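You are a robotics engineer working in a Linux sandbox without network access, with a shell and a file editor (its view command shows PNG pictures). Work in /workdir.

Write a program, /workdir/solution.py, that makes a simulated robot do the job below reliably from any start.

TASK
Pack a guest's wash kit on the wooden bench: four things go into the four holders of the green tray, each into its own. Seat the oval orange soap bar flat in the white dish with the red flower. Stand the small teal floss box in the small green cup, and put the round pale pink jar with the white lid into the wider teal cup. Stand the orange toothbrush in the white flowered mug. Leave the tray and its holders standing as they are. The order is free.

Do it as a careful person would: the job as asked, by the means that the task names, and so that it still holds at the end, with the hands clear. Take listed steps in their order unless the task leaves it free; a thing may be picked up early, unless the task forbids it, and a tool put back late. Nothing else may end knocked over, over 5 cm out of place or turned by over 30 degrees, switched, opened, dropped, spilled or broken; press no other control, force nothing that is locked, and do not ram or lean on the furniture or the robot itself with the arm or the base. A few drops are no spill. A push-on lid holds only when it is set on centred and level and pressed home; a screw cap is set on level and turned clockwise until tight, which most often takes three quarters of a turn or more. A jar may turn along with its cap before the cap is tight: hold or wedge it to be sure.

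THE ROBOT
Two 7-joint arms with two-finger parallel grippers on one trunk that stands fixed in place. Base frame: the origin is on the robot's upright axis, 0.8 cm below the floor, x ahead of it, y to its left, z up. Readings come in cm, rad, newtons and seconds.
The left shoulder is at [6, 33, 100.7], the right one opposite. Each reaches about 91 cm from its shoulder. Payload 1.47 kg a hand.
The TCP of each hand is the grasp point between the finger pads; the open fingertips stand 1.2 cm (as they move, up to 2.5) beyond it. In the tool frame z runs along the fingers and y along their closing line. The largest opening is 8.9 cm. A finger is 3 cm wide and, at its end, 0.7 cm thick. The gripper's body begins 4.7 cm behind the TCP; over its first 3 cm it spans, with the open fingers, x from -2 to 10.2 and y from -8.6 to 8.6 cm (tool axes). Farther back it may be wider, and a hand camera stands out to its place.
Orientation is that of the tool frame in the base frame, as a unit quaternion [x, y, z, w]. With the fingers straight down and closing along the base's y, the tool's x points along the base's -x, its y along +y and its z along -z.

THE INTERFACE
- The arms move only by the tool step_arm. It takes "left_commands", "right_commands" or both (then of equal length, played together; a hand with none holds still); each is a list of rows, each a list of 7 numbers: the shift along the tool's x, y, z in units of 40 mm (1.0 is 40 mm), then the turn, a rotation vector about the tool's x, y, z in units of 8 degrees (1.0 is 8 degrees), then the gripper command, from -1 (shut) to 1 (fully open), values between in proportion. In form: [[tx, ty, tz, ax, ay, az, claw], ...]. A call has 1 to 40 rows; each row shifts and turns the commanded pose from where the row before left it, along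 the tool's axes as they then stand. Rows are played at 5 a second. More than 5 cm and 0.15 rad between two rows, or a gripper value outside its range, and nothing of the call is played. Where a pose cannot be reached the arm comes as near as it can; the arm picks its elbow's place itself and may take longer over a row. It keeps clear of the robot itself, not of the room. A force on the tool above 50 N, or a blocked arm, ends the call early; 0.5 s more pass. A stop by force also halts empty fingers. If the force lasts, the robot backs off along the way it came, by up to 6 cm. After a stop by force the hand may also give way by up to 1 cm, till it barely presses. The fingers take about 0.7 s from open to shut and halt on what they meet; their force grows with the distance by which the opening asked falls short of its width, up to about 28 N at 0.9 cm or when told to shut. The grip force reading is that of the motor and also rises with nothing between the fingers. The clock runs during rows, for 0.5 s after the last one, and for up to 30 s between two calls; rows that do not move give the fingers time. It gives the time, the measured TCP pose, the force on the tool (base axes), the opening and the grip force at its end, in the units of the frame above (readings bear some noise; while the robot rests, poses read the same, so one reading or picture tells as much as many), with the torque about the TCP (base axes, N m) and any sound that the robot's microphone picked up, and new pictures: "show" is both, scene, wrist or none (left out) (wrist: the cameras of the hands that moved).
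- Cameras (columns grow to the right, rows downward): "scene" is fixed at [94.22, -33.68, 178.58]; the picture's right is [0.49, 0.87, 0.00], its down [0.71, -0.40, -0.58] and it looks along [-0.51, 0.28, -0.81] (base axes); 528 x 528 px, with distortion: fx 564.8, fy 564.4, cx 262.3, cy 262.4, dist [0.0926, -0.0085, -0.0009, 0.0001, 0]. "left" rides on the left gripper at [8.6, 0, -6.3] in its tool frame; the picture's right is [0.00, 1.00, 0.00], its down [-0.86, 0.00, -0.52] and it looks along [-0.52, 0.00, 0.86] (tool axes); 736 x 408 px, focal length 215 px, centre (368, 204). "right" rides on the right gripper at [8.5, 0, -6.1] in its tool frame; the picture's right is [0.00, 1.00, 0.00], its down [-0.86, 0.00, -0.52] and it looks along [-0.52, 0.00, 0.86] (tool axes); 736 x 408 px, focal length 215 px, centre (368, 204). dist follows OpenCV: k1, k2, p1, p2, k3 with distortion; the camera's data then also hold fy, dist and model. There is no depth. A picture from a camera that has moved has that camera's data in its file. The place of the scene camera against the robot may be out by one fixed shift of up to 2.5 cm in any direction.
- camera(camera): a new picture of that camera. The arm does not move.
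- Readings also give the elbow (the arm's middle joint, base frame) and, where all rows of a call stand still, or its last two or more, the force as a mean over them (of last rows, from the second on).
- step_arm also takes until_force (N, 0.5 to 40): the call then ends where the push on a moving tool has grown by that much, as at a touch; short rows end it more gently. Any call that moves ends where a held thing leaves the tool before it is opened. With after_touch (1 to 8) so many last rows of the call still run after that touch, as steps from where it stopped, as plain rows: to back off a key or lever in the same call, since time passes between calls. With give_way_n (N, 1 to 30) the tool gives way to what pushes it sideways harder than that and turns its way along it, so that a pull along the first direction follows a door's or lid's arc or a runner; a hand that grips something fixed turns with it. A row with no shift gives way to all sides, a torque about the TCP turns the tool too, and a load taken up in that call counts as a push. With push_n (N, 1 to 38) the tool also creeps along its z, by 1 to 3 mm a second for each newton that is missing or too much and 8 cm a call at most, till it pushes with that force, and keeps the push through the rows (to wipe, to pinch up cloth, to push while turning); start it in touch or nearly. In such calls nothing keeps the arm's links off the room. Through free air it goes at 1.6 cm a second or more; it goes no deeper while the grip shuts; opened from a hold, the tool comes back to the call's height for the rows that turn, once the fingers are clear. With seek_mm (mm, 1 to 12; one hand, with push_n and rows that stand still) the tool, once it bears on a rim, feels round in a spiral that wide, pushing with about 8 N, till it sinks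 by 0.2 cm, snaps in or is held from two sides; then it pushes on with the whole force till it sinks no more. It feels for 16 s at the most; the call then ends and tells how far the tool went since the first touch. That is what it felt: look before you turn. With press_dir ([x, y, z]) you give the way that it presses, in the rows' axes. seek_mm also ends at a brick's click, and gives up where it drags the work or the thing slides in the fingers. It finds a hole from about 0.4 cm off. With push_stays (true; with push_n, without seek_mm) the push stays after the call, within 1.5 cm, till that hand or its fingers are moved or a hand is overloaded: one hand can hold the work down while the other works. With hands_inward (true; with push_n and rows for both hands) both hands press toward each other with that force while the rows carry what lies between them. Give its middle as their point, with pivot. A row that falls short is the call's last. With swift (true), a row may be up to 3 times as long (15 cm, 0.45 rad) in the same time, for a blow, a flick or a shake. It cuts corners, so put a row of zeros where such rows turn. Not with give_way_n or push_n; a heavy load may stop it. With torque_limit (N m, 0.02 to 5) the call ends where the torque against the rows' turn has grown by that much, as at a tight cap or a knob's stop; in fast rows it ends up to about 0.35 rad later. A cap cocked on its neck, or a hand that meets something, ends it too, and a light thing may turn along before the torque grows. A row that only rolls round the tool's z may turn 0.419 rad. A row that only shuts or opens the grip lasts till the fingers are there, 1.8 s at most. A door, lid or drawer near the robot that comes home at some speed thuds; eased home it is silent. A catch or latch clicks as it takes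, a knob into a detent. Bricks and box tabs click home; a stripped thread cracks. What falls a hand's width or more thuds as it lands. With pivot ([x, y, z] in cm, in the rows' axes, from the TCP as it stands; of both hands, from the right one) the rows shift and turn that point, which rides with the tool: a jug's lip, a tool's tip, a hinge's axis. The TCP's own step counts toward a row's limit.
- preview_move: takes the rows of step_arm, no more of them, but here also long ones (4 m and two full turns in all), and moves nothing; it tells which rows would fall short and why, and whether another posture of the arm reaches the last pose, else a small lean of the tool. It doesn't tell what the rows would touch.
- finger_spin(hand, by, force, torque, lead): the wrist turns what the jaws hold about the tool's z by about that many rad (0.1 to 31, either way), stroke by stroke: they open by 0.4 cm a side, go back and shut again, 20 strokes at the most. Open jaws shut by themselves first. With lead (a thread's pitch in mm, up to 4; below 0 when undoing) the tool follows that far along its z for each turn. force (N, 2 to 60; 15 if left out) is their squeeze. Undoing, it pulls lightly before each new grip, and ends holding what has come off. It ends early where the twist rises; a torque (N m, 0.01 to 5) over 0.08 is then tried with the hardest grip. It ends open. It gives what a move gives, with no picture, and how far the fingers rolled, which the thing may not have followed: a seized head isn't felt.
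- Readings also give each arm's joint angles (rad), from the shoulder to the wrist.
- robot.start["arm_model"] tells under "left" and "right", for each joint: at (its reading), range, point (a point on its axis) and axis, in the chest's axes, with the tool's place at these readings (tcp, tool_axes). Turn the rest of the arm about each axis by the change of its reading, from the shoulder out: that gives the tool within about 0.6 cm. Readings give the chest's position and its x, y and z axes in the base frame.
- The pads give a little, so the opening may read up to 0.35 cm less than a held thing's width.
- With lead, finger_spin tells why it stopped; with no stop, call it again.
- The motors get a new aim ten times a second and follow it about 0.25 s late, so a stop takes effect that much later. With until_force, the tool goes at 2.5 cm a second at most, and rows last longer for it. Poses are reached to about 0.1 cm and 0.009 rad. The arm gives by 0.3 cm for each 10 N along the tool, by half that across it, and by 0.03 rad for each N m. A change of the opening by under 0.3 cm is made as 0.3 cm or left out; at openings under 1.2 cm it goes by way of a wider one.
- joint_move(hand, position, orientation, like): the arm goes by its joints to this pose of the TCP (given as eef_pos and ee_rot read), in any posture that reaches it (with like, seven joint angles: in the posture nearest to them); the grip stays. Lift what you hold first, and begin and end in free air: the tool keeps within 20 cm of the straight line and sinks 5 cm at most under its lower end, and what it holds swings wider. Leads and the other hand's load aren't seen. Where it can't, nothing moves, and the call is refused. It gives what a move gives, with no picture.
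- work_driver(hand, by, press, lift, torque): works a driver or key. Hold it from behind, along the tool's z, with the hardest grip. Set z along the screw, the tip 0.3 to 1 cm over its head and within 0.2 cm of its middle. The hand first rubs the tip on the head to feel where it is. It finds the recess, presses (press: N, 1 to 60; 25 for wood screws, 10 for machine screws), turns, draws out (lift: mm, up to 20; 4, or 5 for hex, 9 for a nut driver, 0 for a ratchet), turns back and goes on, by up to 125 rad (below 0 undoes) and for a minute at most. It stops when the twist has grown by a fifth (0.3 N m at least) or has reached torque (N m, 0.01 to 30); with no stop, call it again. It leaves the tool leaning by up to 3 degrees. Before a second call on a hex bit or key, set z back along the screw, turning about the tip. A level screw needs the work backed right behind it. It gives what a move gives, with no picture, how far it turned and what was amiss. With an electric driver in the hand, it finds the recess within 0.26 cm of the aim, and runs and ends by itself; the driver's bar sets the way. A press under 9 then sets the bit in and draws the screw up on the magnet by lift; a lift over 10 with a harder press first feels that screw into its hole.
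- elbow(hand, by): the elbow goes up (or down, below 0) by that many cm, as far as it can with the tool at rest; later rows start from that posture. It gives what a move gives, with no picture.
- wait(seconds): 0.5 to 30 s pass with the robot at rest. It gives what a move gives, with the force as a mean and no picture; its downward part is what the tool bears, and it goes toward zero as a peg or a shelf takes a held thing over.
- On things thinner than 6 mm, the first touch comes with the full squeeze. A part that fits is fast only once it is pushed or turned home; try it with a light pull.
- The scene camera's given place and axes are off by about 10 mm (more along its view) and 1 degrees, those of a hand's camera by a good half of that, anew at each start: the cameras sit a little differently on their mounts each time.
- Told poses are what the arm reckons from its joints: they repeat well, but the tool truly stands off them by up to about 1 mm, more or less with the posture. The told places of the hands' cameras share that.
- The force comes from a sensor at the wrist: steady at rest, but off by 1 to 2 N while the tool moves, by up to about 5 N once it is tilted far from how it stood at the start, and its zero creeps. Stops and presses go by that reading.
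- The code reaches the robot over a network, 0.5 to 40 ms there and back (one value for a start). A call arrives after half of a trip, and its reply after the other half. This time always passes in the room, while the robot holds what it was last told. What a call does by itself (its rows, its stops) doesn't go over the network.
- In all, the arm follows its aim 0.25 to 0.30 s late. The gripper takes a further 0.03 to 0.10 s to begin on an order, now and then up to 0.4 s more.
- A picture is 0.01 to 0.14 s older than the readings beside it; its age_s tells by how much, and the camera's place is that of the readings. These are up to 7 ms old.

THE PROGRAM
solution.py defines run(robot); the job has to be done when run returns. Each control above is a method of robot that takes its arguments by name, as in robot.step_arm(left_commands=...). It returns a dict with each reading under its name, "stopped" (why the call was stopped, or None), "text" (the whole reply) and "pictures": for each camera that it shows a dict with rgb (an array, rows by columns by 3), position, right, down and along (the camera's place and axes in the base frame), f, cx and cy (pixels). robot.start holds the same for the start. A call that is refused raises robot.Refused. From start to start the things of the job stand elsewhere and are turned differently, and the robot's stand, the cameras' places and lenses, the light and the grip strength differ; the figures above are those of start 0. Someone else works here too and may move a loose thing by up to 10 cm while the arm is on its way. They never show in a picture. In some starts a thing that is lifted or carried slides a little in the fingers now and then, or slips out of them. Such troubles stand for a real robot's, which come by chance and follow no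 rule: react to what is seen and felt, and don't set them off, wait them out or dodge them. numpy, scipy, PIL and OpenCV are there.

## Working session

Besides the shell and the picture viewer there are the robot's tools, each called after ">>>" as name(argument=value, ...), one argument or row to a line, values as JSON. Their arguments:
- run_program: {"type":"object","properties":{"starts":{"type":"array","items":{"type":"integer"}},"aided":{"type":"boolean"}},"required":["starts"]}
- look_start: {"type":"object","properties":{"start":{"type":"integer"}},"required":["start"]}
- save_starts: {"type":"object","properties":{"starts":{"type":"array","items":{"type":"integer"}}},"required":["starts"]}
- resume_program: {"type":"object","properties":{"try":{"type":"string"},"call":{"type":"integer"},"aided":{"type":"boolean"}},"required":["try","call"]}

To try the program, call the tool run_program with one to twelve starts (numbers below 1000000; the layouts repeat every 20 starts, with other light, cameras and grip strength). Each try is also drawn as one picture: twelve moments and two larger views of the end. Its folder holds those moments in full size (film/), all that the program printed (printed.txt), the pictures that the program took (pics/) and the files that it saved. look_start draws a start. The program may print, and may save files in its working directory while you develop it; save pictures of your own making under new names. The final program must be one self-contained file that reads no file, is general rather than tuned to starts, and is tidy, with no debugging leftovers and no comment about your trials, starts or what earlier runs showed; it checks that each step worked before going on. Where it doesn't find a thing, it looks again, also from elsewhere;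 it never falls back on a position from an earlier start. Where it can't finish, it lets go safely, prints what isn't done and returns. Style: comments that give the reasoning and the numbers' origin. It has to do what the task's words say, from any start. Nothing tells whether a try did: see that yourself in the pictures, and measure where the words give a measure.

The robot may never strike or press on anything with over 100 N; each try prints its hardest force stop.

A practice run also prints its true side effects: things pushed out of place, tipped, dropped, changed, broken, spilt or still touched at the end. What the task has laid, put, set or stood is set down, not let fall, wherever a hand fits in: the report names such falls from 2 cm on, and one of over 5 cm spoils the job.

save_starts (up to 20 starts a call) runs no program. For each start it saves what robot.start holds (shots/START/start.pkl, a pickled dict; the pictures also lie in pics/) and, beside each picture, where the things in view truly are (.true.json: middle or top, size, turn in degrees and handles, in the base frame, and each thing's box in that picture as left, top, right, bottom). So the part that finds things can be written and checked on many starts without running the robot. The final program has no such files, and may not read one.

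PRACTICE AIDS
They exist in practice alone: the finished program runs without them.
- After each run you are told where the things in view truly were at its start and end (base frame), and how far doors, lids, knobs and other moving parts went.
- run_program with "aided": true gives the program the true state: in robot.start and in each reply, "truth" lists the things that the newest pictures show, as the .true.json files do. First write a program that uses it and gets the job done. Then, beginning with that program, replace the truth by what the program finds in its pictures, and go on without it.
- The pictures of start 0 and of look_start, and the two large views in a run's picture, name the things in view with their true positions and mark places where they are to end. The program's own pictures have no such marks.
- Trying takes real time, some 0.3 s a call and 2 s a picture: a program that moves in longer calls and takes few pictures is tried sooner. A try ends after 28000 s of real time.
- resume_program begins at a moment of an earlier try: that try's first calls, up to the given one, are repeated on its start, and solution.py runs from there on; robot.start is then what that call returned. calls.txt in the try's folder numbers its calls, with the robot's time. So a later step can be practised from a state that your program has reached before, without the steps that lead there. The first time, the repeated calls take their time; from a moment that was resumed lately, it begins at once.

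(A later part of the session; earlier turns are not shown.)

View /workdir/view/a.png

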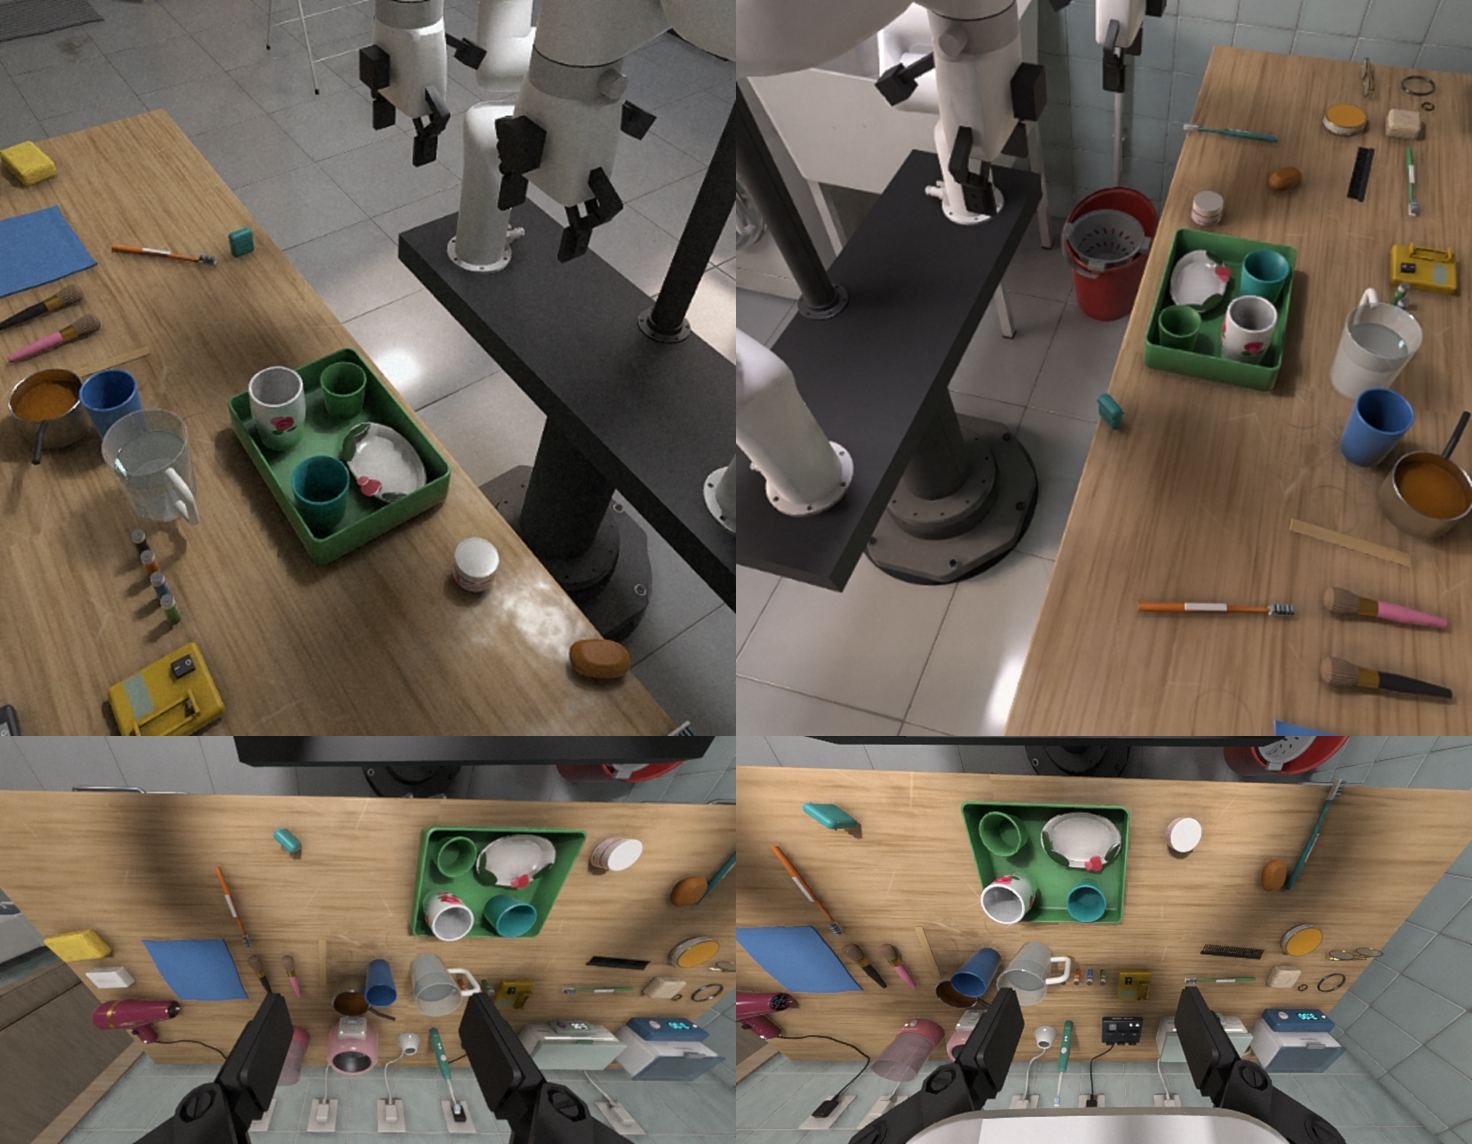

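```bash
cd /workdir && python3 -c "
import pickle, numpy as np
from scipy.spatial.transform import Rotation as R
np.set_printoptions(precision=2,suppress=True)
for i in range(0,20):
    s=pickle.load(open(f'shots/{i}/start.pkl','rb'))
    o=[]
    for h in ('left','right'):
        p=s['pictures'][h]; Rt=R.from_quat(s[h+'_ee_rot']).as_matrix()
        o+=[Rt.T@(p['position']-np.array(s[h+'_eef_pos'])), Rt.T@p['along']]
    print(i,*o)
"
cat > solution.py <<'EOF'
import numpy as np, pickle, time, os
from scipy.spatial.transform import Rotation as Rot

def down(yaw, tilt=0):
    # tool x (camera side) points along yaw; tilt>0 leans fingers toward the camera side
    R0 = np.array([[1,0,0],[0,-1,0],[0,0,-1.]])
    return Rot.from_euler('z', yaw, degrees=True).as_matrix() @ R0 @ Rot.from_euler('y', tilt, degrees=True).as_matrix()

def run(robot):
    log=[]
    print(os.getcwd(), [a for a in dir(robot) if not a.startswith('_')])
    def call(name, **k):
        t=time.time()
        try:
            r=getattr(robot,name)(**k)
        except robot.Refused as e:
            print(name,'REFUSED',e); return None
        log.append((name,k,r))
        print('##',name,{a:b for a,b in k.items() if 'commands' not in a},round(time.time()-t,2), list(r.keys()) if len(log)<6 else '')
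        print(r['text'][:900] if len(log)<8 else [r.get(x) for x in ('time_s','left_eef_pos','left_joint angles','left_gripper_width','left_finger_force','stopped')])
        return r
    def jm(h,p,R): return call('joint_move',hand=h,position=list(map(float,p)),orientation=list(map(float,Rot.from_matrix(R).as_quat())))
    jm('right',[35,-45,115],down(0))
    jm('left',[45,15,110],down(0))
    call('camera',camera='left')
    call('preview_move',left_commands=[[1,0,0,0,0,0,1]]*12)
    call('step_arm',left_commands=[[0.5,0,0,0,0,0,1]]*2,show='wrist')
    for g in (0.5,0,-0.5,-0.75,-1,1):
        call('step_arm',left_commands=[[0,0,0,0,0,0,g]],show='wrist')
    for p,R in [([56,2.3,101],down(0,25)),([47,-10,103],down(0,25)),([48,2,100],down(0,25)),([50,20,97],down(0,20)),([50,33,97],down(0,20)),([55,20,96],down(90,-10)),([60,8,99],down(90,-10))]:
        jm('left',p,R); call('camera',camera='left')
    jm('left',[40,30,115],down(0))
    for p,R in [([46,-40,100],down(0,25)),([54,-34,95],down(-60,0)),([54,-34,95],down(28,0)),([48.7,-43.3,92],down(-60,0)),([48.7,-43.3,92],down(-60,30)),([56,-19,100],down(-90,-15)),([57,-11,104],down(0,25))]:
        jm('right',p,R); call('camera',camera='right')
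    call('camera',camera='scene')
    pickle.dump((robot.start,log),open('log.pkl','wb'))
EOF
```

```text
0 [ 8.72  0.06 -6.26] [-0.52  0.    0.86] [ 8.47  0.02 -6.08] [-0.52 -0.    0.86]
1 [ 8.7   0.09 -6.28] [-0.52  0.    0.86] [ 8.6   0.02 -6.31] [-0.52  0.    0.86]
2 [ 8.72  0.06 -6.26] [-0.52 -0.    0.86] [ 8.59  0.02 -6.31] [-0.52  0.    0.86]
3 [ 8.74  0.05 -6.24] [-0.52  0.    0.86] [ 8.61  0.03 -6.34] [-0.52  0.    0.86]
4 [ 8.82  0.07 -6.22] [-0.52  0.    0.86] [ 8.61  0.   -6.32] [-0.52  0.    0.86]
5 [ 8.69  0.07 -6.28] [-0.52  0.    0.86] [ 8.61 -0.01 -6.31] [-0.52  0.    0.86]
6 [ 8.72  0.07 -6.28] [-0.52  0.    0.86] [ 8.61  0.03 -6.33] [-0.52  0.    0.86]
7 [ 8.71  0.07 -6.28] [-0.52  0.    0.86] [ 8.65  0.02 -6.32] [-0.52  0.    0.86]
8 [ 8.73  0.06 -6.28] [-0.52 -0.    0.86] [ 8.6   0.03 -6.34] [-0.52  0.    0.86]
9 [ 8.73  0.06 -6.25] [-0.52  0.    0.86] [ 8.62  0.02 -6.35] [-0.52  0.    0.86]
10 [ 8.67  0.03 -6.14] [-0.52  0.    0.86] [ 8.64  0.04 -6.32] [-0.52 -0.    0.86]
11 [ 8.75  0.08 -6.28] [-0.52 -0.    0.85] [ 8.61  0.   -6.34] [-0.52  0.    0.86]
12 [ 8.71  0.04 -6.28] [-0.52  0.    0.86] [ 8.62  0.03 -6.32] [-0.52 -0.    0.86]
13 [ 8.75  0.04 -6.29] [-0.52  0.    0.86] [ 8.6  -0.01 -6.34] [-0.52  0.    0.86]
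14 [ 8.73  0.08 -6.28] [-0.52 -0.    0.86] [ 8.63  0.   -6.31] [-0.52  0.    0.86]
15 [ 8.73  0.04 -6.26] [-0.52 -0.    0.86] [ 8.63  0.03 -6.35] [-0.52 -0.    0.86]
16 [ 8.74  0.06 -6.25] [-0.52  0.    0.86] [ 8.62  0.03 -6.32] [-0.52 -0.    0.86]
17 [ 8.71  0.03 -6.28] [-0.52  0.    0.86] [ 8.59  0.02 -6.35] [-0.52  0.    0.86]
18 [ 8.72  0.09 -6.27] [-0.52 -0.    0.86] [ 8.61  0.01 -6.34] [-0.52 -0.    0.86]
19 [ 8.74  0.07 -6.24] [-0.52  0.    0.86] [ 8.6   0.02 -6.34] [-0.52  0.    0.86]
```

>>> run_program(
  starts=[0],
  aided=true,
)

```text
start 0: the program ran to its end; ended at 41 s after 41 calls; force stops 0; side effects: none; picture: runs/002_start0/film.png
truly, at the start (base frame, cm): dental floss box middle [54.7, -34.1, 89.2], turned 118.0 degrees; dosing cup top [50.9, -10.0, 87.7], turned -96.0 degrees; honey soap bar middle [54.3, 33.8, 88.3], turned -28.0 degrees; flower dish top [53.1, 2.3, 87.8], turned -6.0 degrees; lip balm jar middle [53.3, 20.4, 88.7], turned -96.0 degrees; mixing cup middle [63.1, 2.3, 90.7], turned -96.0 degrees; toothbrush middle [48.7, -43.3, 87.6], turned 30.0 degrees; rose mug top [60.8, -11.0, 87.8], turned -96.0 degrees; dosing cup middle [50.9, -10.0, 90.2], turned -96.0 degrees; flowered tooth mug middle [60.8, -11.0, 92.5], turned -96.0 degrees; peg tray middle [57.1, -3.1, 89.8], turned -96.0 degrees; flowered soap dish middle [53.1, 2.3, 88.4], turned -6.0 degrees; lip balm jar lid middle [53.3, 20.4, 90.2], turned -96.0 degrees
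truly, at the end (base frame, cm): dental floss box middle [54.7, -34.1, 89.2], turned 118.0 degrees; dosing cup top [50.9, -10.0, 87.7], turned -96.0 degrees; honey soap bar middle [54.3, 33.8, 88.3], turned -28.0 degrees; flower dish top [53.1, 2.3, 87.8], turned -6.0 degrees; lip balm jar middle [53.3, 20.4, 88.7], turned -96.0 degrees; mixing cup middle [63.1, 2.3, 90.7], turned -96.0 degrees; toothbrush middle [48.7, -43.3, 87.6], turned 30.0 degrees; rose mug top [60.8, -11.0, 87.8], turned -96.0 degrees; flowered tooth mug middle [60.8, -11.0, 92.5], turned -96.0 degrees; dosing cup middle [50.9, -10.0, 90.2], turned -96.0 degrees; peg tray middle [57.1, -3.1, 89.8], turned -96.0 degrees; flowered soap dish middle [53.1, 2.3, 88.4], turned -6.0 degrees; measuring jug middle [78.1, -9.9, 92.8], turned -86.0 degrees; rinsing beaker middle [78.1, -24.3, 91.8], turned -96.0 degrees; lip balm jar lid middle [53.3, 20.4, 90.2], turned -96.0 degrees; battery middle [83.9, -5.8, 89.3], turned -96.0 degrees
truly, parts that move: battery tester switch turns from -7 (shut) to 7 (open) degrees: -7 at the start, -7 to -7 on the way, -7 at the end; left bench top drawer slides from 0 (shut) to 343 (open) mm: 0 at the start, 0 to 0 on the way, 0 at the end
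0, 30.0, 115.0], 'orientation': [1.0, 0.0, 0.0, 0.0]} 2.22 
[26.8, [39.99, 29.95, 115.0], [1.389, -0.747, -0.761, 1.883, -0.504, 1.817, 0.648], 8.87, 0.1, None]
## joint_move {'hand': 'right', 'position': [46.0, -40.0, 100.0], 'orientation': [0.9762960071199334, 0.0, 0.21643961393810288, 0.0]} 1.91 
[28.6, [40.01, 30.03, 115.01], [1.388, -0.749, -0.763, 1.883, -0.504, 1.817, 0.644], 8.87, 0.1, None]
## camera {'camera': 'right'} 0.66 
[None, None, None, None, None, None]
## joint_move {'hand': 'right', 'position': [54.0, -34.0, 95.0], 'orientation': [0.8660254037844386, -0.4999999999999999, 0.0, 0.0]} 2.36 
[30.9, [40.01, 30.04, 115.01], [1.388, -0.749, -0.763, 1.883, -0.504, 1.817, 0.644], 8.87, 0.1, None]
## camera {'camera': 'right'} 0.45 
[None, None, None, None, None, None]
## joint_move {'hand': 'right', 'position': [54.0, -34.0, 95.0], 'orientation': [0.9702957262759965, 0.24192189559966773, 0.0, 0.0]} 2.51 
[33.3, [40.01, 30.03, 115.01], [1.388, -0.747, -0.763, 1.883, -0.504, 1.817, 0.644], 8.87, 0.1, None]
## camera {'camera': 'right'} 0.44 
[None, None, None, None, None, None]
## joint_move {'hand': 'right', 'position': [48.7, -43.3, 92.0], 'orientation': [0.8660254037844386, -0.4999999999999999, 0.0, 0.0]} 2.19 
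[35.5, [40.01, 30.03, 115.01], [1.388, -0.747, -0.763, 1.883, -0.504, 1.817, 0.644], 8.87, 0.0, None]
## camera {'camera': 'right'} 0.63 
[None, None, None, None, None, None]
## joint_move {'hand': 'right', 'position': [48.7, -43.3, 92.0], 'orientation': [0.8365163037378079, -0.48296291314453405, 0.22414386804201333, 0.12940952255126034]} 1.48 
[37.0, [39.97, 30.05, 115.01], [1.386, -0.749, -0.761, 1.883, -0.504, 1.817, 0.644], 8.87, 0.1, None]
## camera {'camera': 'right'} 0.43 
[None, None, None, None, None, None]
## joint_move {'hand': 'right', 'position': [56.0, -19.0, 100.0], 'orientation': [0.701057384649978, -0.7010573846499779, -0.09229595564125727, -0.09229595564125725]} 2.62 
[39.5, [39.99, 30.04, 115.01], [1.386, -0.749, -0.761, 1.883, -0.504, 1.817, 0.644], 8.87, 0.1, None]
## camera {'camera': 'right'} 0.5 
[None, None, None, None, None, None]
## joint_move {'hand': 'right', 'position': [57.0, -11.0, 104.0], 'orientation': [0.9762960071199334, 0.0, 0.21643961393810288, 0.0]} 2.14 
[41.4, [39.98, 30.05, 115.01], [1.386, -0.749, -0.761, 1.883, -0.504, 1.817, 0.644], 8.87, 0.1, None]
## camera {'camera': 'right'} 0.71 
[None, None, None, None, None, None]
## camera {'camera': 'scene'} 0.51 
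[None, None, None, None, None, None]
```

```bash
cd /workdir/runs/002_start0 && ls . pics | head -90 | tr '\n' ' '; head -c 6500 printed.txt; head -5 calls.txt
```

```text
.: calls.txt film film.png log.pkl pics printed.txt solution.py  pics: 000_left.json 000_left.png 000_right.json 000_right.png 000_scene.json 000_scene.png 004_left.json 004_left.png 006_left.json 006_left.png 007_left.json 007_left.png 008_left.json 008_left.png 009_left.json 009_left.png 010_left.json 010_left.png 011_left.json 011_left.png 013_left.json 013_left.png 015_left.json 015_left.png 017_left.json 017_left.png 020_left.json 020_left.png 022_left.json 022_left.png 024_left.json 024_left.png 027_left.json 027_left.png 029_left.json 029_left.png 033_right.json 033_right.png 035_right.json 035_right.png 037_right.json 037_right.png 040_right.json 040_right.png 042_right.json 042_right.png 044_right.json 044_right.png 047_right.json 047_right.png 048_scene.json 048_scene.png /workdir/runs/002_start0 ['Refused', 'start']
## joint_move {'hand': 'right', 'position': [35.0, -45.0, 115.0], 'orientation': [1.0, 0.0, 0.0, 0.0]} 3.08 ['stopped', 'text', 'time_s', 'left_eef_pos', 'left_ee_rot', 'left_contact_force', 'left_wrist_torque', 'left_gripper_width', 'left_finger_force', 'left_joint angles', 'left_elbow', 'right_eef_pos', 'right_ee_rot', 'right_contact_force', 'right_wrist_torque', 'right_gripper_width', 'right_finger_force', 'right_joint angles', 'right_elbow', 'chest position', 'chest axes', 'truth', 'pictures']
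time_s: 2.9
left_eef_pos: [30.21, 10.58, 125.38]
left_ee_rot: [0.001, 1.0, 0.0, 0.0]
left_contact_force: [-0.2, 0.2, -0.1]
left_wrist_torque: [-0.03, -0.04, -0.01]
left_gripper_width: 8.87
left_finger_force: 0.0
left_joint angles: [0.707, -0.298, 0.03, 1.492, 0.009, 1.95, -2.407]
left_elbow: [3.19, 35.18, 130.2]
right_eef_pos: [35.02, -45.02, 115.0]
right_ee_rot: [1.0, -0.002, -0.001, -0.002]
right_contact_force: [-0.3, 0.1, 0.1]
right_wrist_torque: [0.0, -0.04, 0.02]
right_gripper_width: 8.87
right_finger_force: 0.0
right_joint angles: [-0.75, -0.524, 0.237, 1.981, 0.12, 1.676, -0.529]
right_elbow: [-0.59, -25.09, 128.59]
chest position: [-0.02, -0.0, 100.72]
chest axes: [[1.0, 0.0, 0.0], [0.0, 1.0, 0.0], [0.0, 0.0, 1.0]]
## joint_move {'hand': 'left', 'position': [45.0, 15.0, 110.0], 'orientation': [1.0, 0.0, 0.0, 0.0]} 4.07 ['stopped', 'text', 'time_s', 'left_eef_pos', 'left_ee_rot', 'left_contact_force', 'left_wrist_torque', 'left_gripper_width', 'left_finger_force', 'left_joint angles', 'left_elbow', 'right_eef_pos', 'right_ee_rot', 'right_contact_force', 'right_wrist_torque', 'right_gripper_width', 'right_finger_force', 'right_joint angles', 'right_elbow', 'chest position', 'chest axes', 'truth', 'pictures']
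time_s: 6.7
left_eef_pos: [44.98, 15.0, 110.0]
left_ee_rot: [1.0, -0.001, 0.0, 0.0]
left_contact_force: [0.1, -0.2, 0.1]
left_wrist_torque: [0.03, 0.02, 0.0]
left_gripper_width: 8.87
left_finger_force: 0.0
left_joint angles: [0.098, -0.169, 0.3, 1.834, 0.051, 1.471, 0.387]
left_elbow: [5.81, 31.5, 130.4]
right_eef_pos: [35.02, -45.0, 115.01]
right_ee_rot: [1.0, 0.0, -0.001, -0.002]
right_contact_force: [-0.2, 0.0, -0.2]
right_wrist_torque: [0.0, -0.02, 0.01]
right_gripper_width: 8.87
right_finger_force: 0.1
right_joint angles: [-0.749, -0.524, 0.236, 1.981, 0.119, 1.674, -0.531]
right_elbow: [-0.71, -25.09, 128.6]
chest position: [-0.02, -0.0, 100.72]
chest axes: [[1.0, 0.0, 0.0], [0.0, 1.0, 0.0], [0.0, 0.0, 1.0]]
## camera {'camera': 'left'} 0.65 ['stopped', 'text', 'taken', 'truth', 'pictures']
taken
## preview_move {} 0.26 ['stopped', 'text', 'left hand would fall short', 'truth', 'pictures']
left hand would fall short: row 6, 7, 8, 9, 10, 11, 12 (row 6: the arm is stretched; short by 2.8 cm and 0.0 rad; no clear posture reaches the last pose from here)
## step_arm {'show': 'wrist'} 1.42 ['stopped', 'text', 'time_s', 'left_eef_pos', 'left_ee_rot', 'left_contact_force', 'left_wrist_torque', 'left_gripper_width', 'left_finger_force', 'left_joint angles', 'left_elbow', 'right_eef_pos', 'right_ee_rot', 'right_contact_force', 'right_wrist_torque', 'right_gripper_width', 'right_finger_force', 'right_joint angles', 'right_elbow', "left joints allow a turn about the tool's z of", 'chest position', 'chest axes', 'truth', 'pictures']
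time_s: 7.8
left_eef_pos: [49.0, 15.01, 109.95]
left_ee_rot: [1.0, 0.0, -0.001, 0.0]
left_contact_force: [-0.1, -0.3, -0.2]
left_wrist_torque: [0.05, -0.02, 0.0]
left_gripper_width: 8.87
left_finger_force: 0.0
left_joint angles: [0.089, -0.037, 0.298, 1.7, 0.01, 1.478, 0.386]
left_elbow: [9.81, 31.11, 130.21]
right_eef_pos: [35.02, -45.0, 115.01]
right_ee_rot: [1.0, 0.0, -0.001, -0.002]
right_contact_force: [-0.4, 0.4, 0.0]
right_wrist_torque: [-0.05, -0.06, 0.0]
right_gripper_width: 8.87
right_finger_force: 0.1
right_joint angles: [-0.749, -0.524, 0.236, 1.981, 0.119, 1.674, -0.531]
right_elbow: [-0.71, -25.09, 128.6]
left joints allow a turn about the tool's z of: [3.316, -2.618]
chest position: [-0.02, -0.0, 100.72]
chest axes: [[1.0, 0.0, 0.0], [0.0, 1.0, 0.0], [0.0, 0.0, 1.0]]
## step_arm {'show': 'wrist'} 1.25 
time_s: 8.7
left_eef_pos: [49.0, 15.01, 109.98]
left_ee_rot: [1.0, 0.0, 0.0, 0.0]
left_contact_force: [-0.1, -0.3, 0.0]
left_mean force: [-0.17, -0.15, -0.1]
left_wrist_torque: [0.04, -0.02, 0.0]
left_gripper_width: 6.69
left_finger_force: 0.1
left_joint angles: [0.089, -0.038, 0.298, 1.7, 0.01, 1.477, 0.386]
left_elbow: [9.81, 31.11, 130.21]
right_eef_pos: [35.02, -45.0, 115.01]
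right_ee_rot: [1.0, 0.0, -0.001, -0.002]
right_contact_force: [-0.3, 0.1, -0.1]
right_mean force: [-0.29, 0.24, -0.1]
right_wrist_torque: [-0.01, -0.05, 0.0]
right_gripper_width: 8.87
right_finger_force: 0.0
right_joint angles: [-0.749, -0.524, 0.236, 1.981, 0.119, 1.674, -0.531]
right_elbow: [-0.71, -25.09, 128.6]
left joints allow a turn about the tool's z of: [3.316, -2.618]
chest position: [-0.02, -0.0, 100.72]
chest axes: [[1.0, 0.0, 0.0], [0.0, 1.0, 0.0], [0.0, 0.0, 1.0]]
## step_arm {'show': 'wrist'} 1.22 
time_s: 9.6
left_eef_pos: [49.0, 15.01, 109.98]
left_ee_rot: [1.0, 0.0, 0.0, 0.0]
left_contact_force: [-0.2, -0.1, -0.1]
left_mean force: [-0.16, -0.16, -0.12]
left_wrist_torque: [0.02, -0.03, 0.0]
left_gripper_width: 4.48
left_finger_force: 0.0
left_joint angles: [0.089, -0.038, 0.298, 1.7, 0.01, 1.477, 0.387]
left_elbow: [9.81, 31.11, 130.21]
right_eef_pos: [35.02, -45.0, 115.01]
right_ee_rot: [1.0, 0.0, -0.001, -0.002]
right_contact_force: [-0.2, 0.2, -0.2]
right_mean force: [-0.27, 0.23, -0.12]
right_wrist_torque: [-0.02, -0.04, 0.0]
right_gripper_width: 8.87
right_finger_force: 0.1
right_joint angles: [-0.749, -0.524, 0.236, 1.981, 0.119, 1.674, -0.531]
right_elbow: [-0.71, -25.09, 128.6]
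left joints allow a turn about the tool's z of: [3.316, -2.618]
chest position: [-0.02, -0.0, 100.72]
chest axes: [[1.0, 0.0, 0.0], [0.0, 1.0, 0.0], [0.0, 0.0, 1.0]]
## step_arm {'show': 'wrist'} 1.24 
[10.5, [49.0, 15.01, 109.98], [0.089, -0.038, 0.298, 1.7, 0.01, 1.477, 0.387], 2.2, 0.0, None]
## step_arm {'show': 'wrist'} 1.28 
[11.4, [49.0, 15.01, 109.98], [0.089, -0.038, 0.298, 1.7, 0.01, 1.477, 0.386], 1.08, 0.1, None]
## step_arm {'show': 'wrist'} 1.36 
[12.3, [49.0, 15.02, 109.98], [0.089, -0.038, 0.298, 1.702, 0.01, 1.477, 0.387], 0.0, 22.9, None]
## step_arm {'show': 'wrist'} 1.85 
[13.7, [49.0, 15.01, 109.98], [0.089, -0.038, 0.298, 1.7, 0.01, 1.477, 0.387], 8.87, 0.0, None]
## joint_move {'hand': 'left', 'pos1 2.9 s joint_move
2 6.7 s joint_move
3 6.7 s camera
4 6.7 s preview_move
5 7.8 s step_arm
```

```bash
cd /workdir && cat > dev/mont.py <<'EOF'
import sys, cv2, numpy as np
def montage(ims, cols, out, scale=1):
    ims=[cv2.resize(i,None,fx=scale,fy=scale,interpolation=cv2.INTER_CUBIC if scale>1 else cv2.INTER_AREA) if scale!=1 else i for i in ims]
    h=max(i.shape[0] for i in ims); w=max(i.shape[1] for i in ims)
    rows=(len(ims)+cols-1)//cols
    M=np.zeros((rows*h,cols*w,3),np.uint8)
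    for k,i in enumerate(ims): M[k//cols*h:k//cols*h+i.shape[0],k%cols*w:k%cols*w+i.shape[1]]=i
    cv2.imwrite(out,M)
if __name__=='__main__':
    cols=int(sys.argv[1]); scale=float(sys.argv[2]); ims=[]
    for f in sys.argv[4:]:
        im=cv2.imread(f); cv2.putText(im,f.split('/')[-1][:-4],(5,15),0,.5,(0,255,255),1); ims.append(im)
    montage(ims,cols,sys.argv[3],scale)
EOF
cd runs/002_start0/pics; python3 /workdir/dev/mont.py 2 1 /workdir/view/a.png 006_left.png 011_left.png 015_left.png 017_left.png 020_left.png 022_left.png 024_left.png 029_left.png;  python3 /workdir/dev/mont.py 2 1 /workdir/view/b.png 033_right.png 035_right.png 037_right.png 040_right.png 044_right.png 047_right.png; cat 015_left.json
```

```text
{"position": [61.25, 2.29, 110.35], "right": [0.004, -1.0, -0.0004], "down": [-0.9939, -0.0041, 0.1101], "along": [-0.1101, -0.0001, -0.9939], "f": 215.2, "cx": 368.0, "cy": 204.0, "age_s": 0.025}
```

View /workdir/view/a.png

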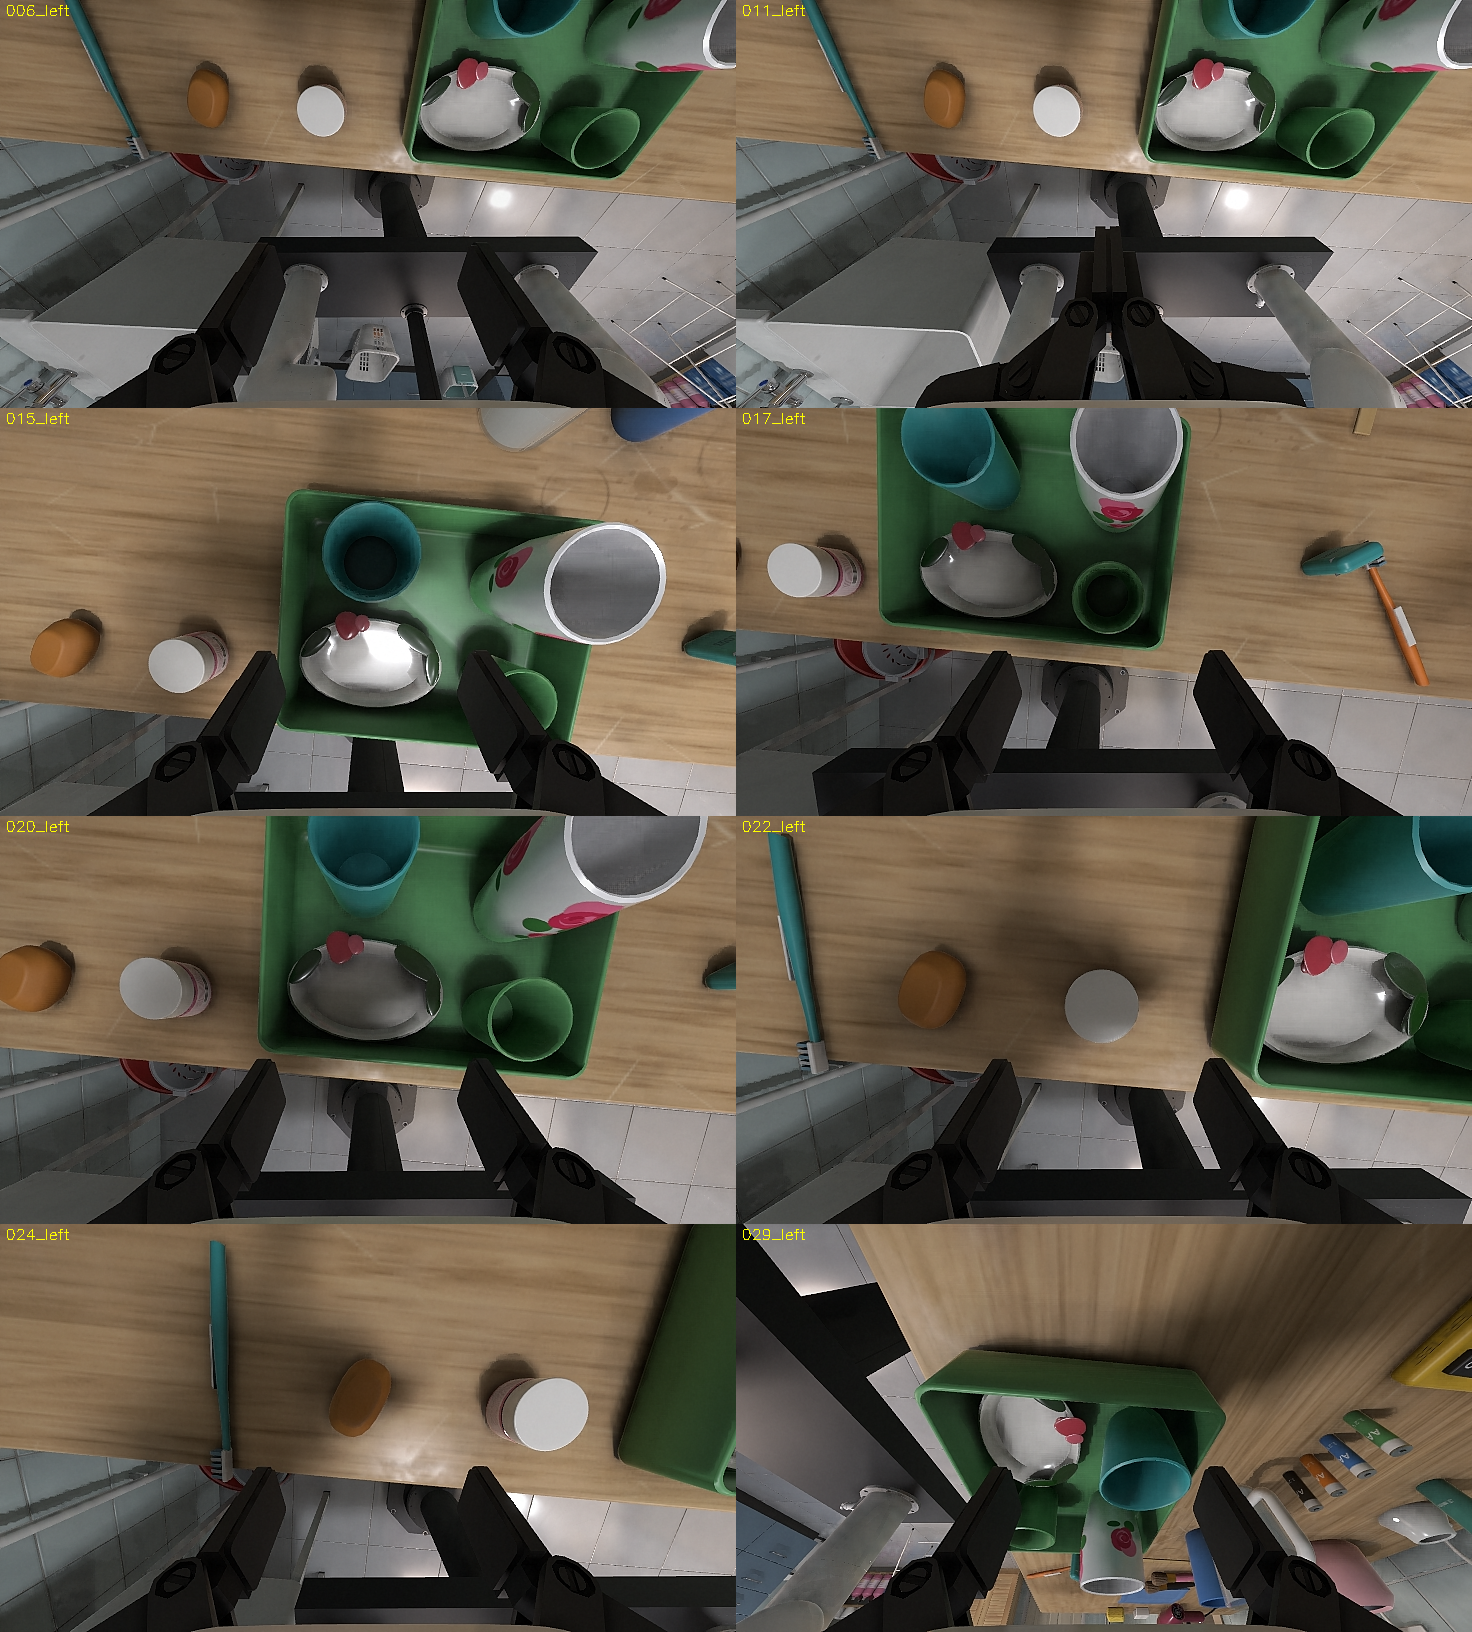

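View /workdir/view/b.png

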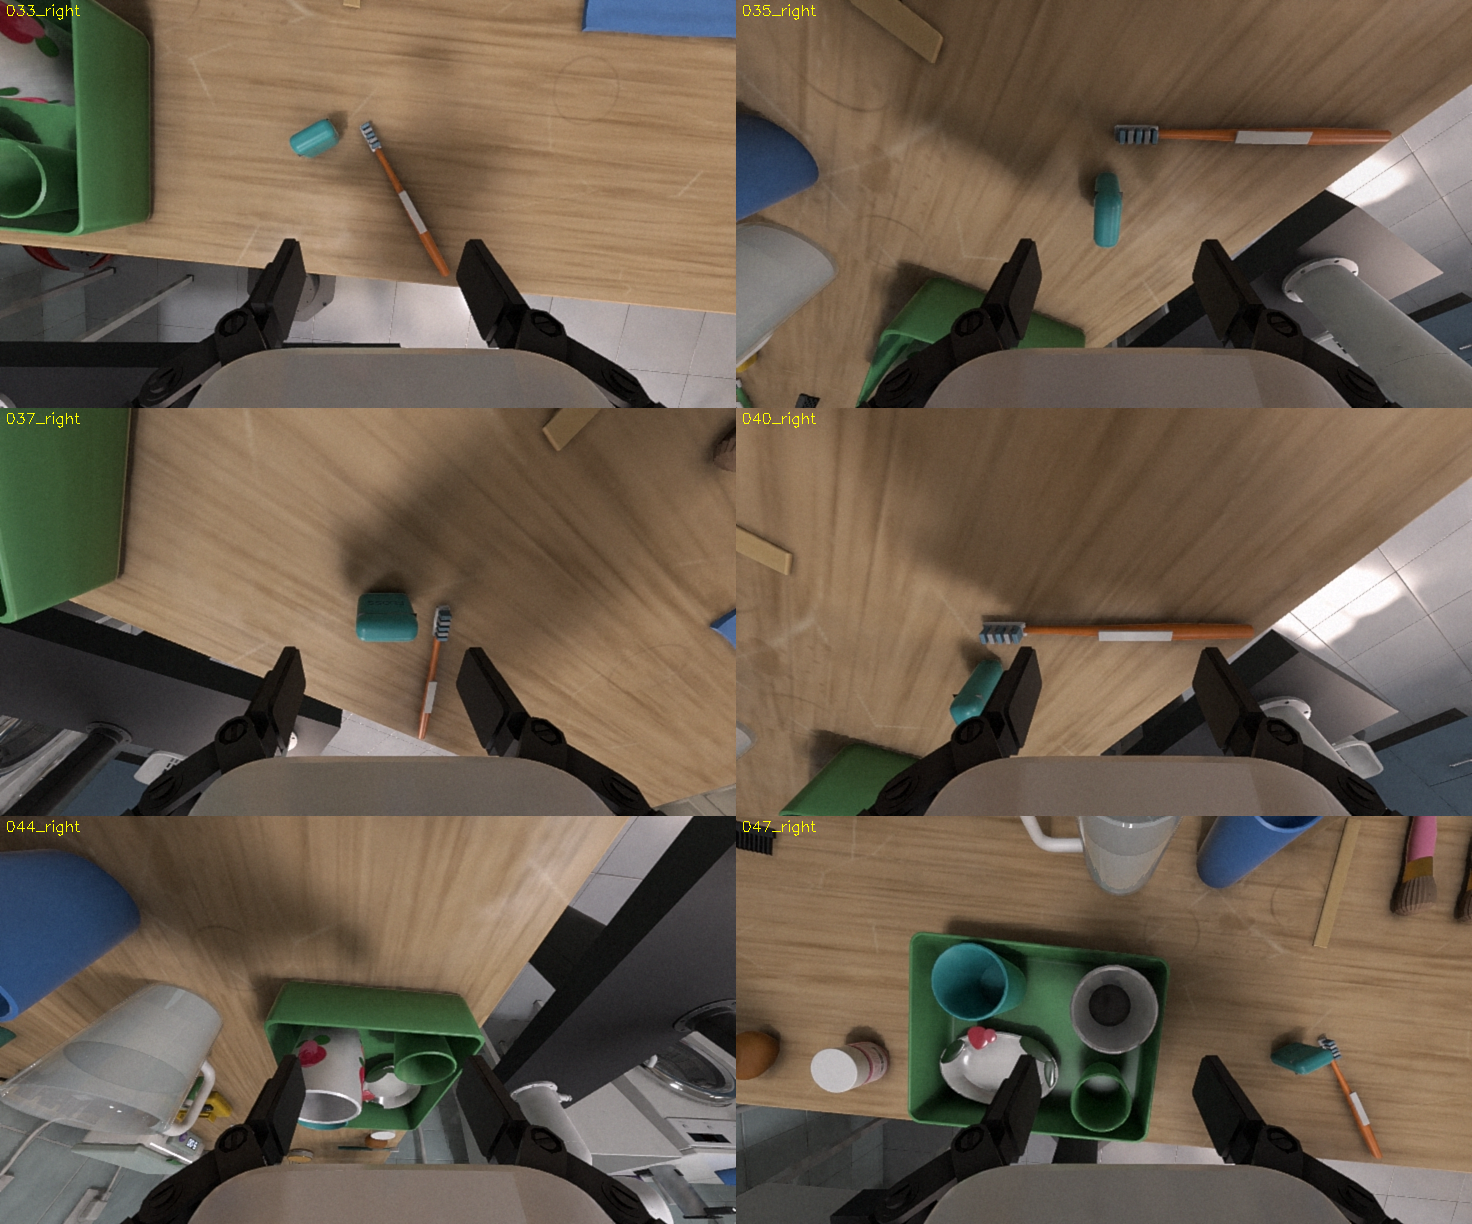

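```bash
cd /workdir && python3 -c "
import sys; sys.path.insert(0,'dev')
from mont import *
P='runs/002_start0/pics/'
def c(f,x,y,w=130,h=110): 
    im=cv2.imread(P+f+'.png'); return cv2.resize(im[y-h//2:y+h//2,x-w//2:x+w//2],(390,330),interpolation=cv2.INTER_CUBIC)
ims=[c('015_left',371,142),c('017_left',372,188),c('020_left',166,172),c('024_left',537,190),c('037_right',400,212),c('040_right',250,255),c('022_left',196,174),c('024_left',360,174),c('020_left',365,172,170,144),c('011_left',370,280,170,144),c('015_left',240,300,170,144),c('047_right',378,193)]
ims=[np.clip(255*(i/255.)**0.7,0,255).astype(np.uint8) for i in ims]
montage(ims,4,'view/a.png')
"
```

```text
(no output)
```

View /workdir/view/a.png

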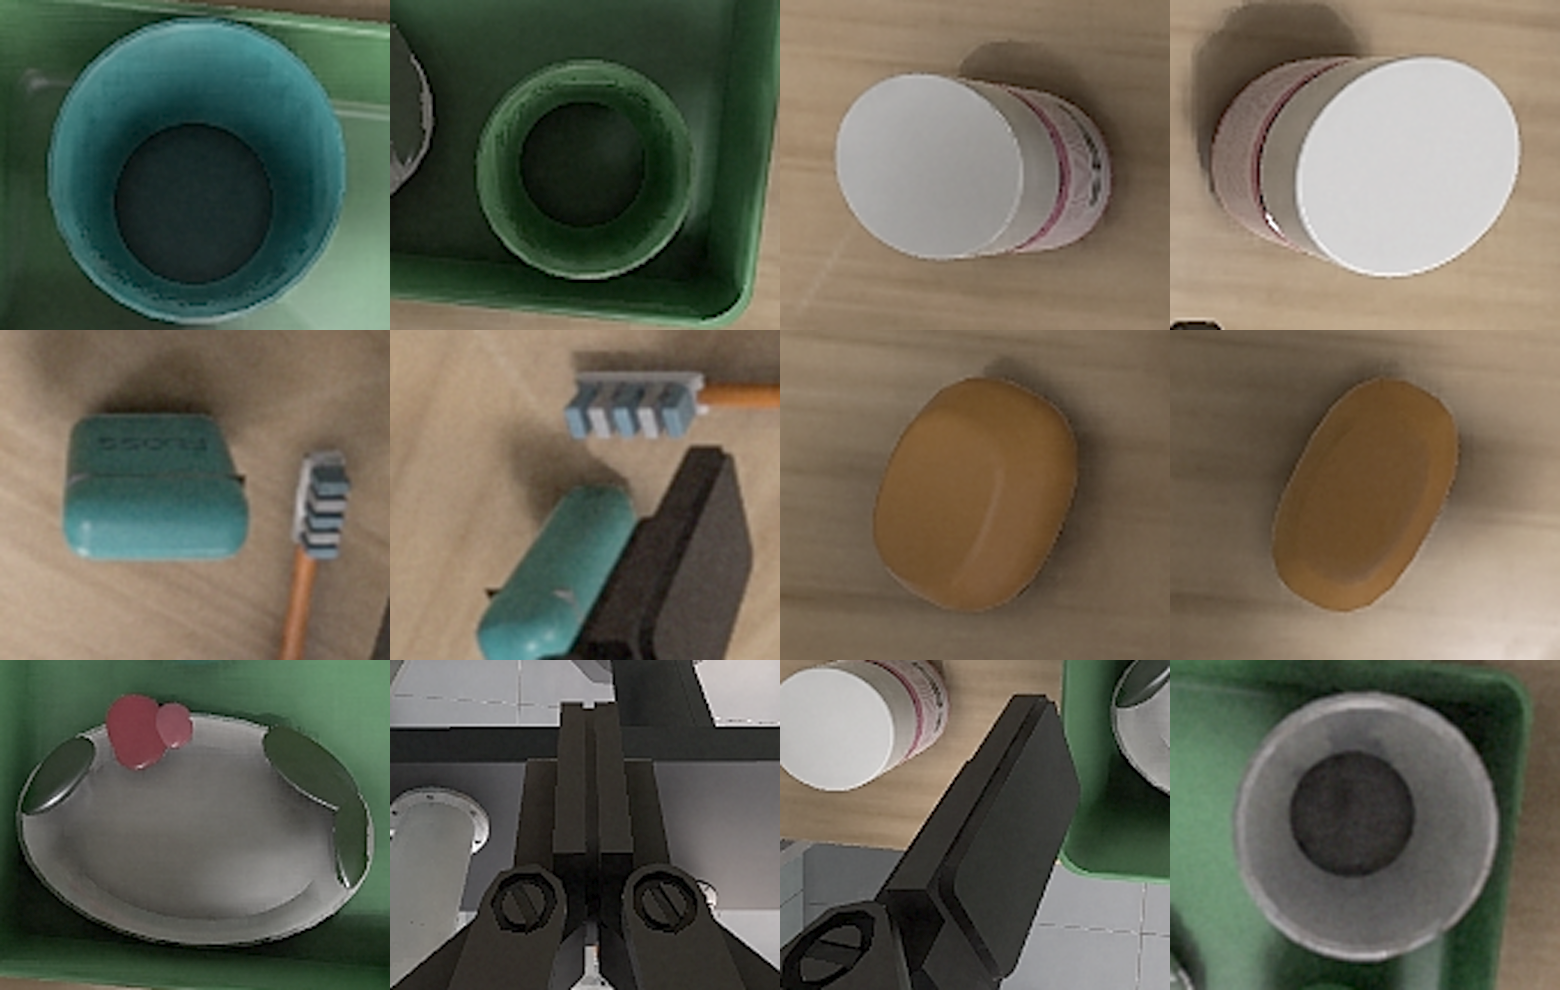

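```bash
cd /workdir && cat > dev/base0.py <<'EOF'
import numpy as np, pickle, time
from scipy.spatial.transform import Rotation as Rot
UP=np.array([0,0,1.])
def rz(a): return Rot.from_euler('z',a,degrees=True).as_matrix()
def ry(a): return Rot.from_euler('y',a,degrees=True).as_matrix()
def rx(a): return Rot.from_euler('x',a,degrees=True).as_matrix()
DOWN=np.diag([1.,-1,-1])
def down(yaw,tilt=0,roll=0): return rz(yaw)@DOWN@ry(tilt)@rx(roll)
def tip(w): return 1.2+np.sqrt(5.5**2-(3.5465-(8.87-w)/2)**2)-4.204
LOG=[]; TRUTH={}
def note(r):
    for t in r.get('truth') or []:
        if isinstance(t,dict) and 'centre' in t and 'size' in t:
            if t['name']=='toothbrush' and t['size'][2]>10 and t['tilt']>80 and t['centre'][1]>20: continue
            TRUTH[t['name']]=t
class Arm:
    def __init__(s,robot,side):
        s.robot=robot; s.side=side; s.r=robot.start; s.claw=1; s.sh=np.array([6,33 if side=='left' else -33,100.7])
    def call(s,name,**k):
        r=getattr(s.robot,name)(**k); LOG.append((name,k,r)); note(r)
        if 'time_s' in r: s.r=r
        if r['stopped']: print('  stopped:',r['stopped'])
        return r
    p=property(lambda s:np.array(s.r[s.side+'_eef_pos']))
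    R=property(lambda s:Rot.from_quat(s.r[s.side+'_ee_rot']).as_matrix())
    w=property(lambda s:s.r[s.side+'_gripper_width'])
    q=property(lambda s:s.r[s.side+'_joint angles'])
    F=property(lambda s:s.r[s.side+'_contact_force'])
    def az(s,p): return np.degrees(np.arctan2(p[1]-s.sh[1],p[0]-s.sh[0]))
    def split(s,p,R):
        ax=np.cross(-UP,R[:,2]); n=np.linalg.norm(ax)
        lean=ax/max(n,1e-9)*np.arctan2(n,-R[2,2])
        x=Rot.from_rotvec(-lean).apply(R[:,0]); az=s.az(p)
        return lean, az+(np.degrees(np.arctan2(x[1],x[0]))-az+180)%360-180
    def move(s,p,R=None,step=4.5,turn=7.5,**k):
        p=np.array(p,float); R=s.R if R is None else R
        l0,y0=s.split(s.p,s.R); l1,y1=s.split(p,R)
        n=int(max(np.linalg.norm(p-s.p)/step,np.hypot(np.degrees(np.linalg.norm(l1-l0)),y1-y0)/turn))+1
        rows=[]; pp,RR=s.p,s.R; p0=s.p
        for t in np.arange(1,n+1)/n:
            pn=p0+(p-p0)*t; Rn=Rot.from_rotvec(l0+(l1-l0)*t).as_matrix()@down(y0+(y1-y0)*t)
            rows.append([*map(float,RR.T@(pn-pp)/4),*map(float,Rot.from_matrix(RR.T@Rn).as_rotvec(degrees=True)/8),s.claw]); pp,RR=pn,Rn
        for i in range(0,n,40):
            r=s.call('step_arm',**{s.side+'_commands':rows[i:i+40]},**k)
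            if r['stopped']: break
        if not r['stopped'] and np.linalg.norm(s.p-p)>0.15: print('  off',s.p-p,s.q)
        return r
    def grip(s,w):
        s.claw=float(np.clip(w/4.45-1,-1,1))
        return s.call('step_arm',**{s.side+'_commands':[[0]*6+[s.claw]]})
    def pic(s,c=None): return s.call('camera',camera=c or s.side)
EOF
cat dev/base0.py > solution.py; cat >> solution.py <<'EOF'
def run(robot):
    try: go(robot)
    finally: pickle.dump((robot.start,LOG),open('log.pkl','wb'))
def go(robot):
    np.set_printoptions(precision=2,suppress=True)
    print(str(robot.start['truth'])[:300])
    note(robot.start)
    L,Rr=Arm(robot,'left'),Arm(robot,'right')
    z0=86.8
    Rr.move([40,-35,112],down(0))
    L.move([45,28,112],down(0))
    L.move([63,28,98],down(0))
    for w,tilt in [(8.87,0),(5.2,0),(1.8,0),(1.8,10),(1.8,20),(1.8,30),(1.8,45),(1.8,55),(1.8,-15)]:
        L.grip(w); R=down(0,tilt)
        p=np.array([64,28,z0])-R[:,2]*tip(w)
        L.move(p+UP*2,R)
        r=L.move(p-UP*0.5,R,step=0.1,until_force=2)
        print(w,tilt,'tip centre height',(L.p+L.R[:,2]*tip(L.w))[2]-z0,L.F)
        L.move(p+UP*3,R)
        if tilt in(0,45): L.pic('scene')
    print(r['text'])
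    for yaw in (-30,60,150):
      for w in (8.9,2.5):
        L.grip(w); L.move([50,5,112],down(yaw)); L.pic('scene'); Rr.pic()
EOF
```

```text
(no output)
```

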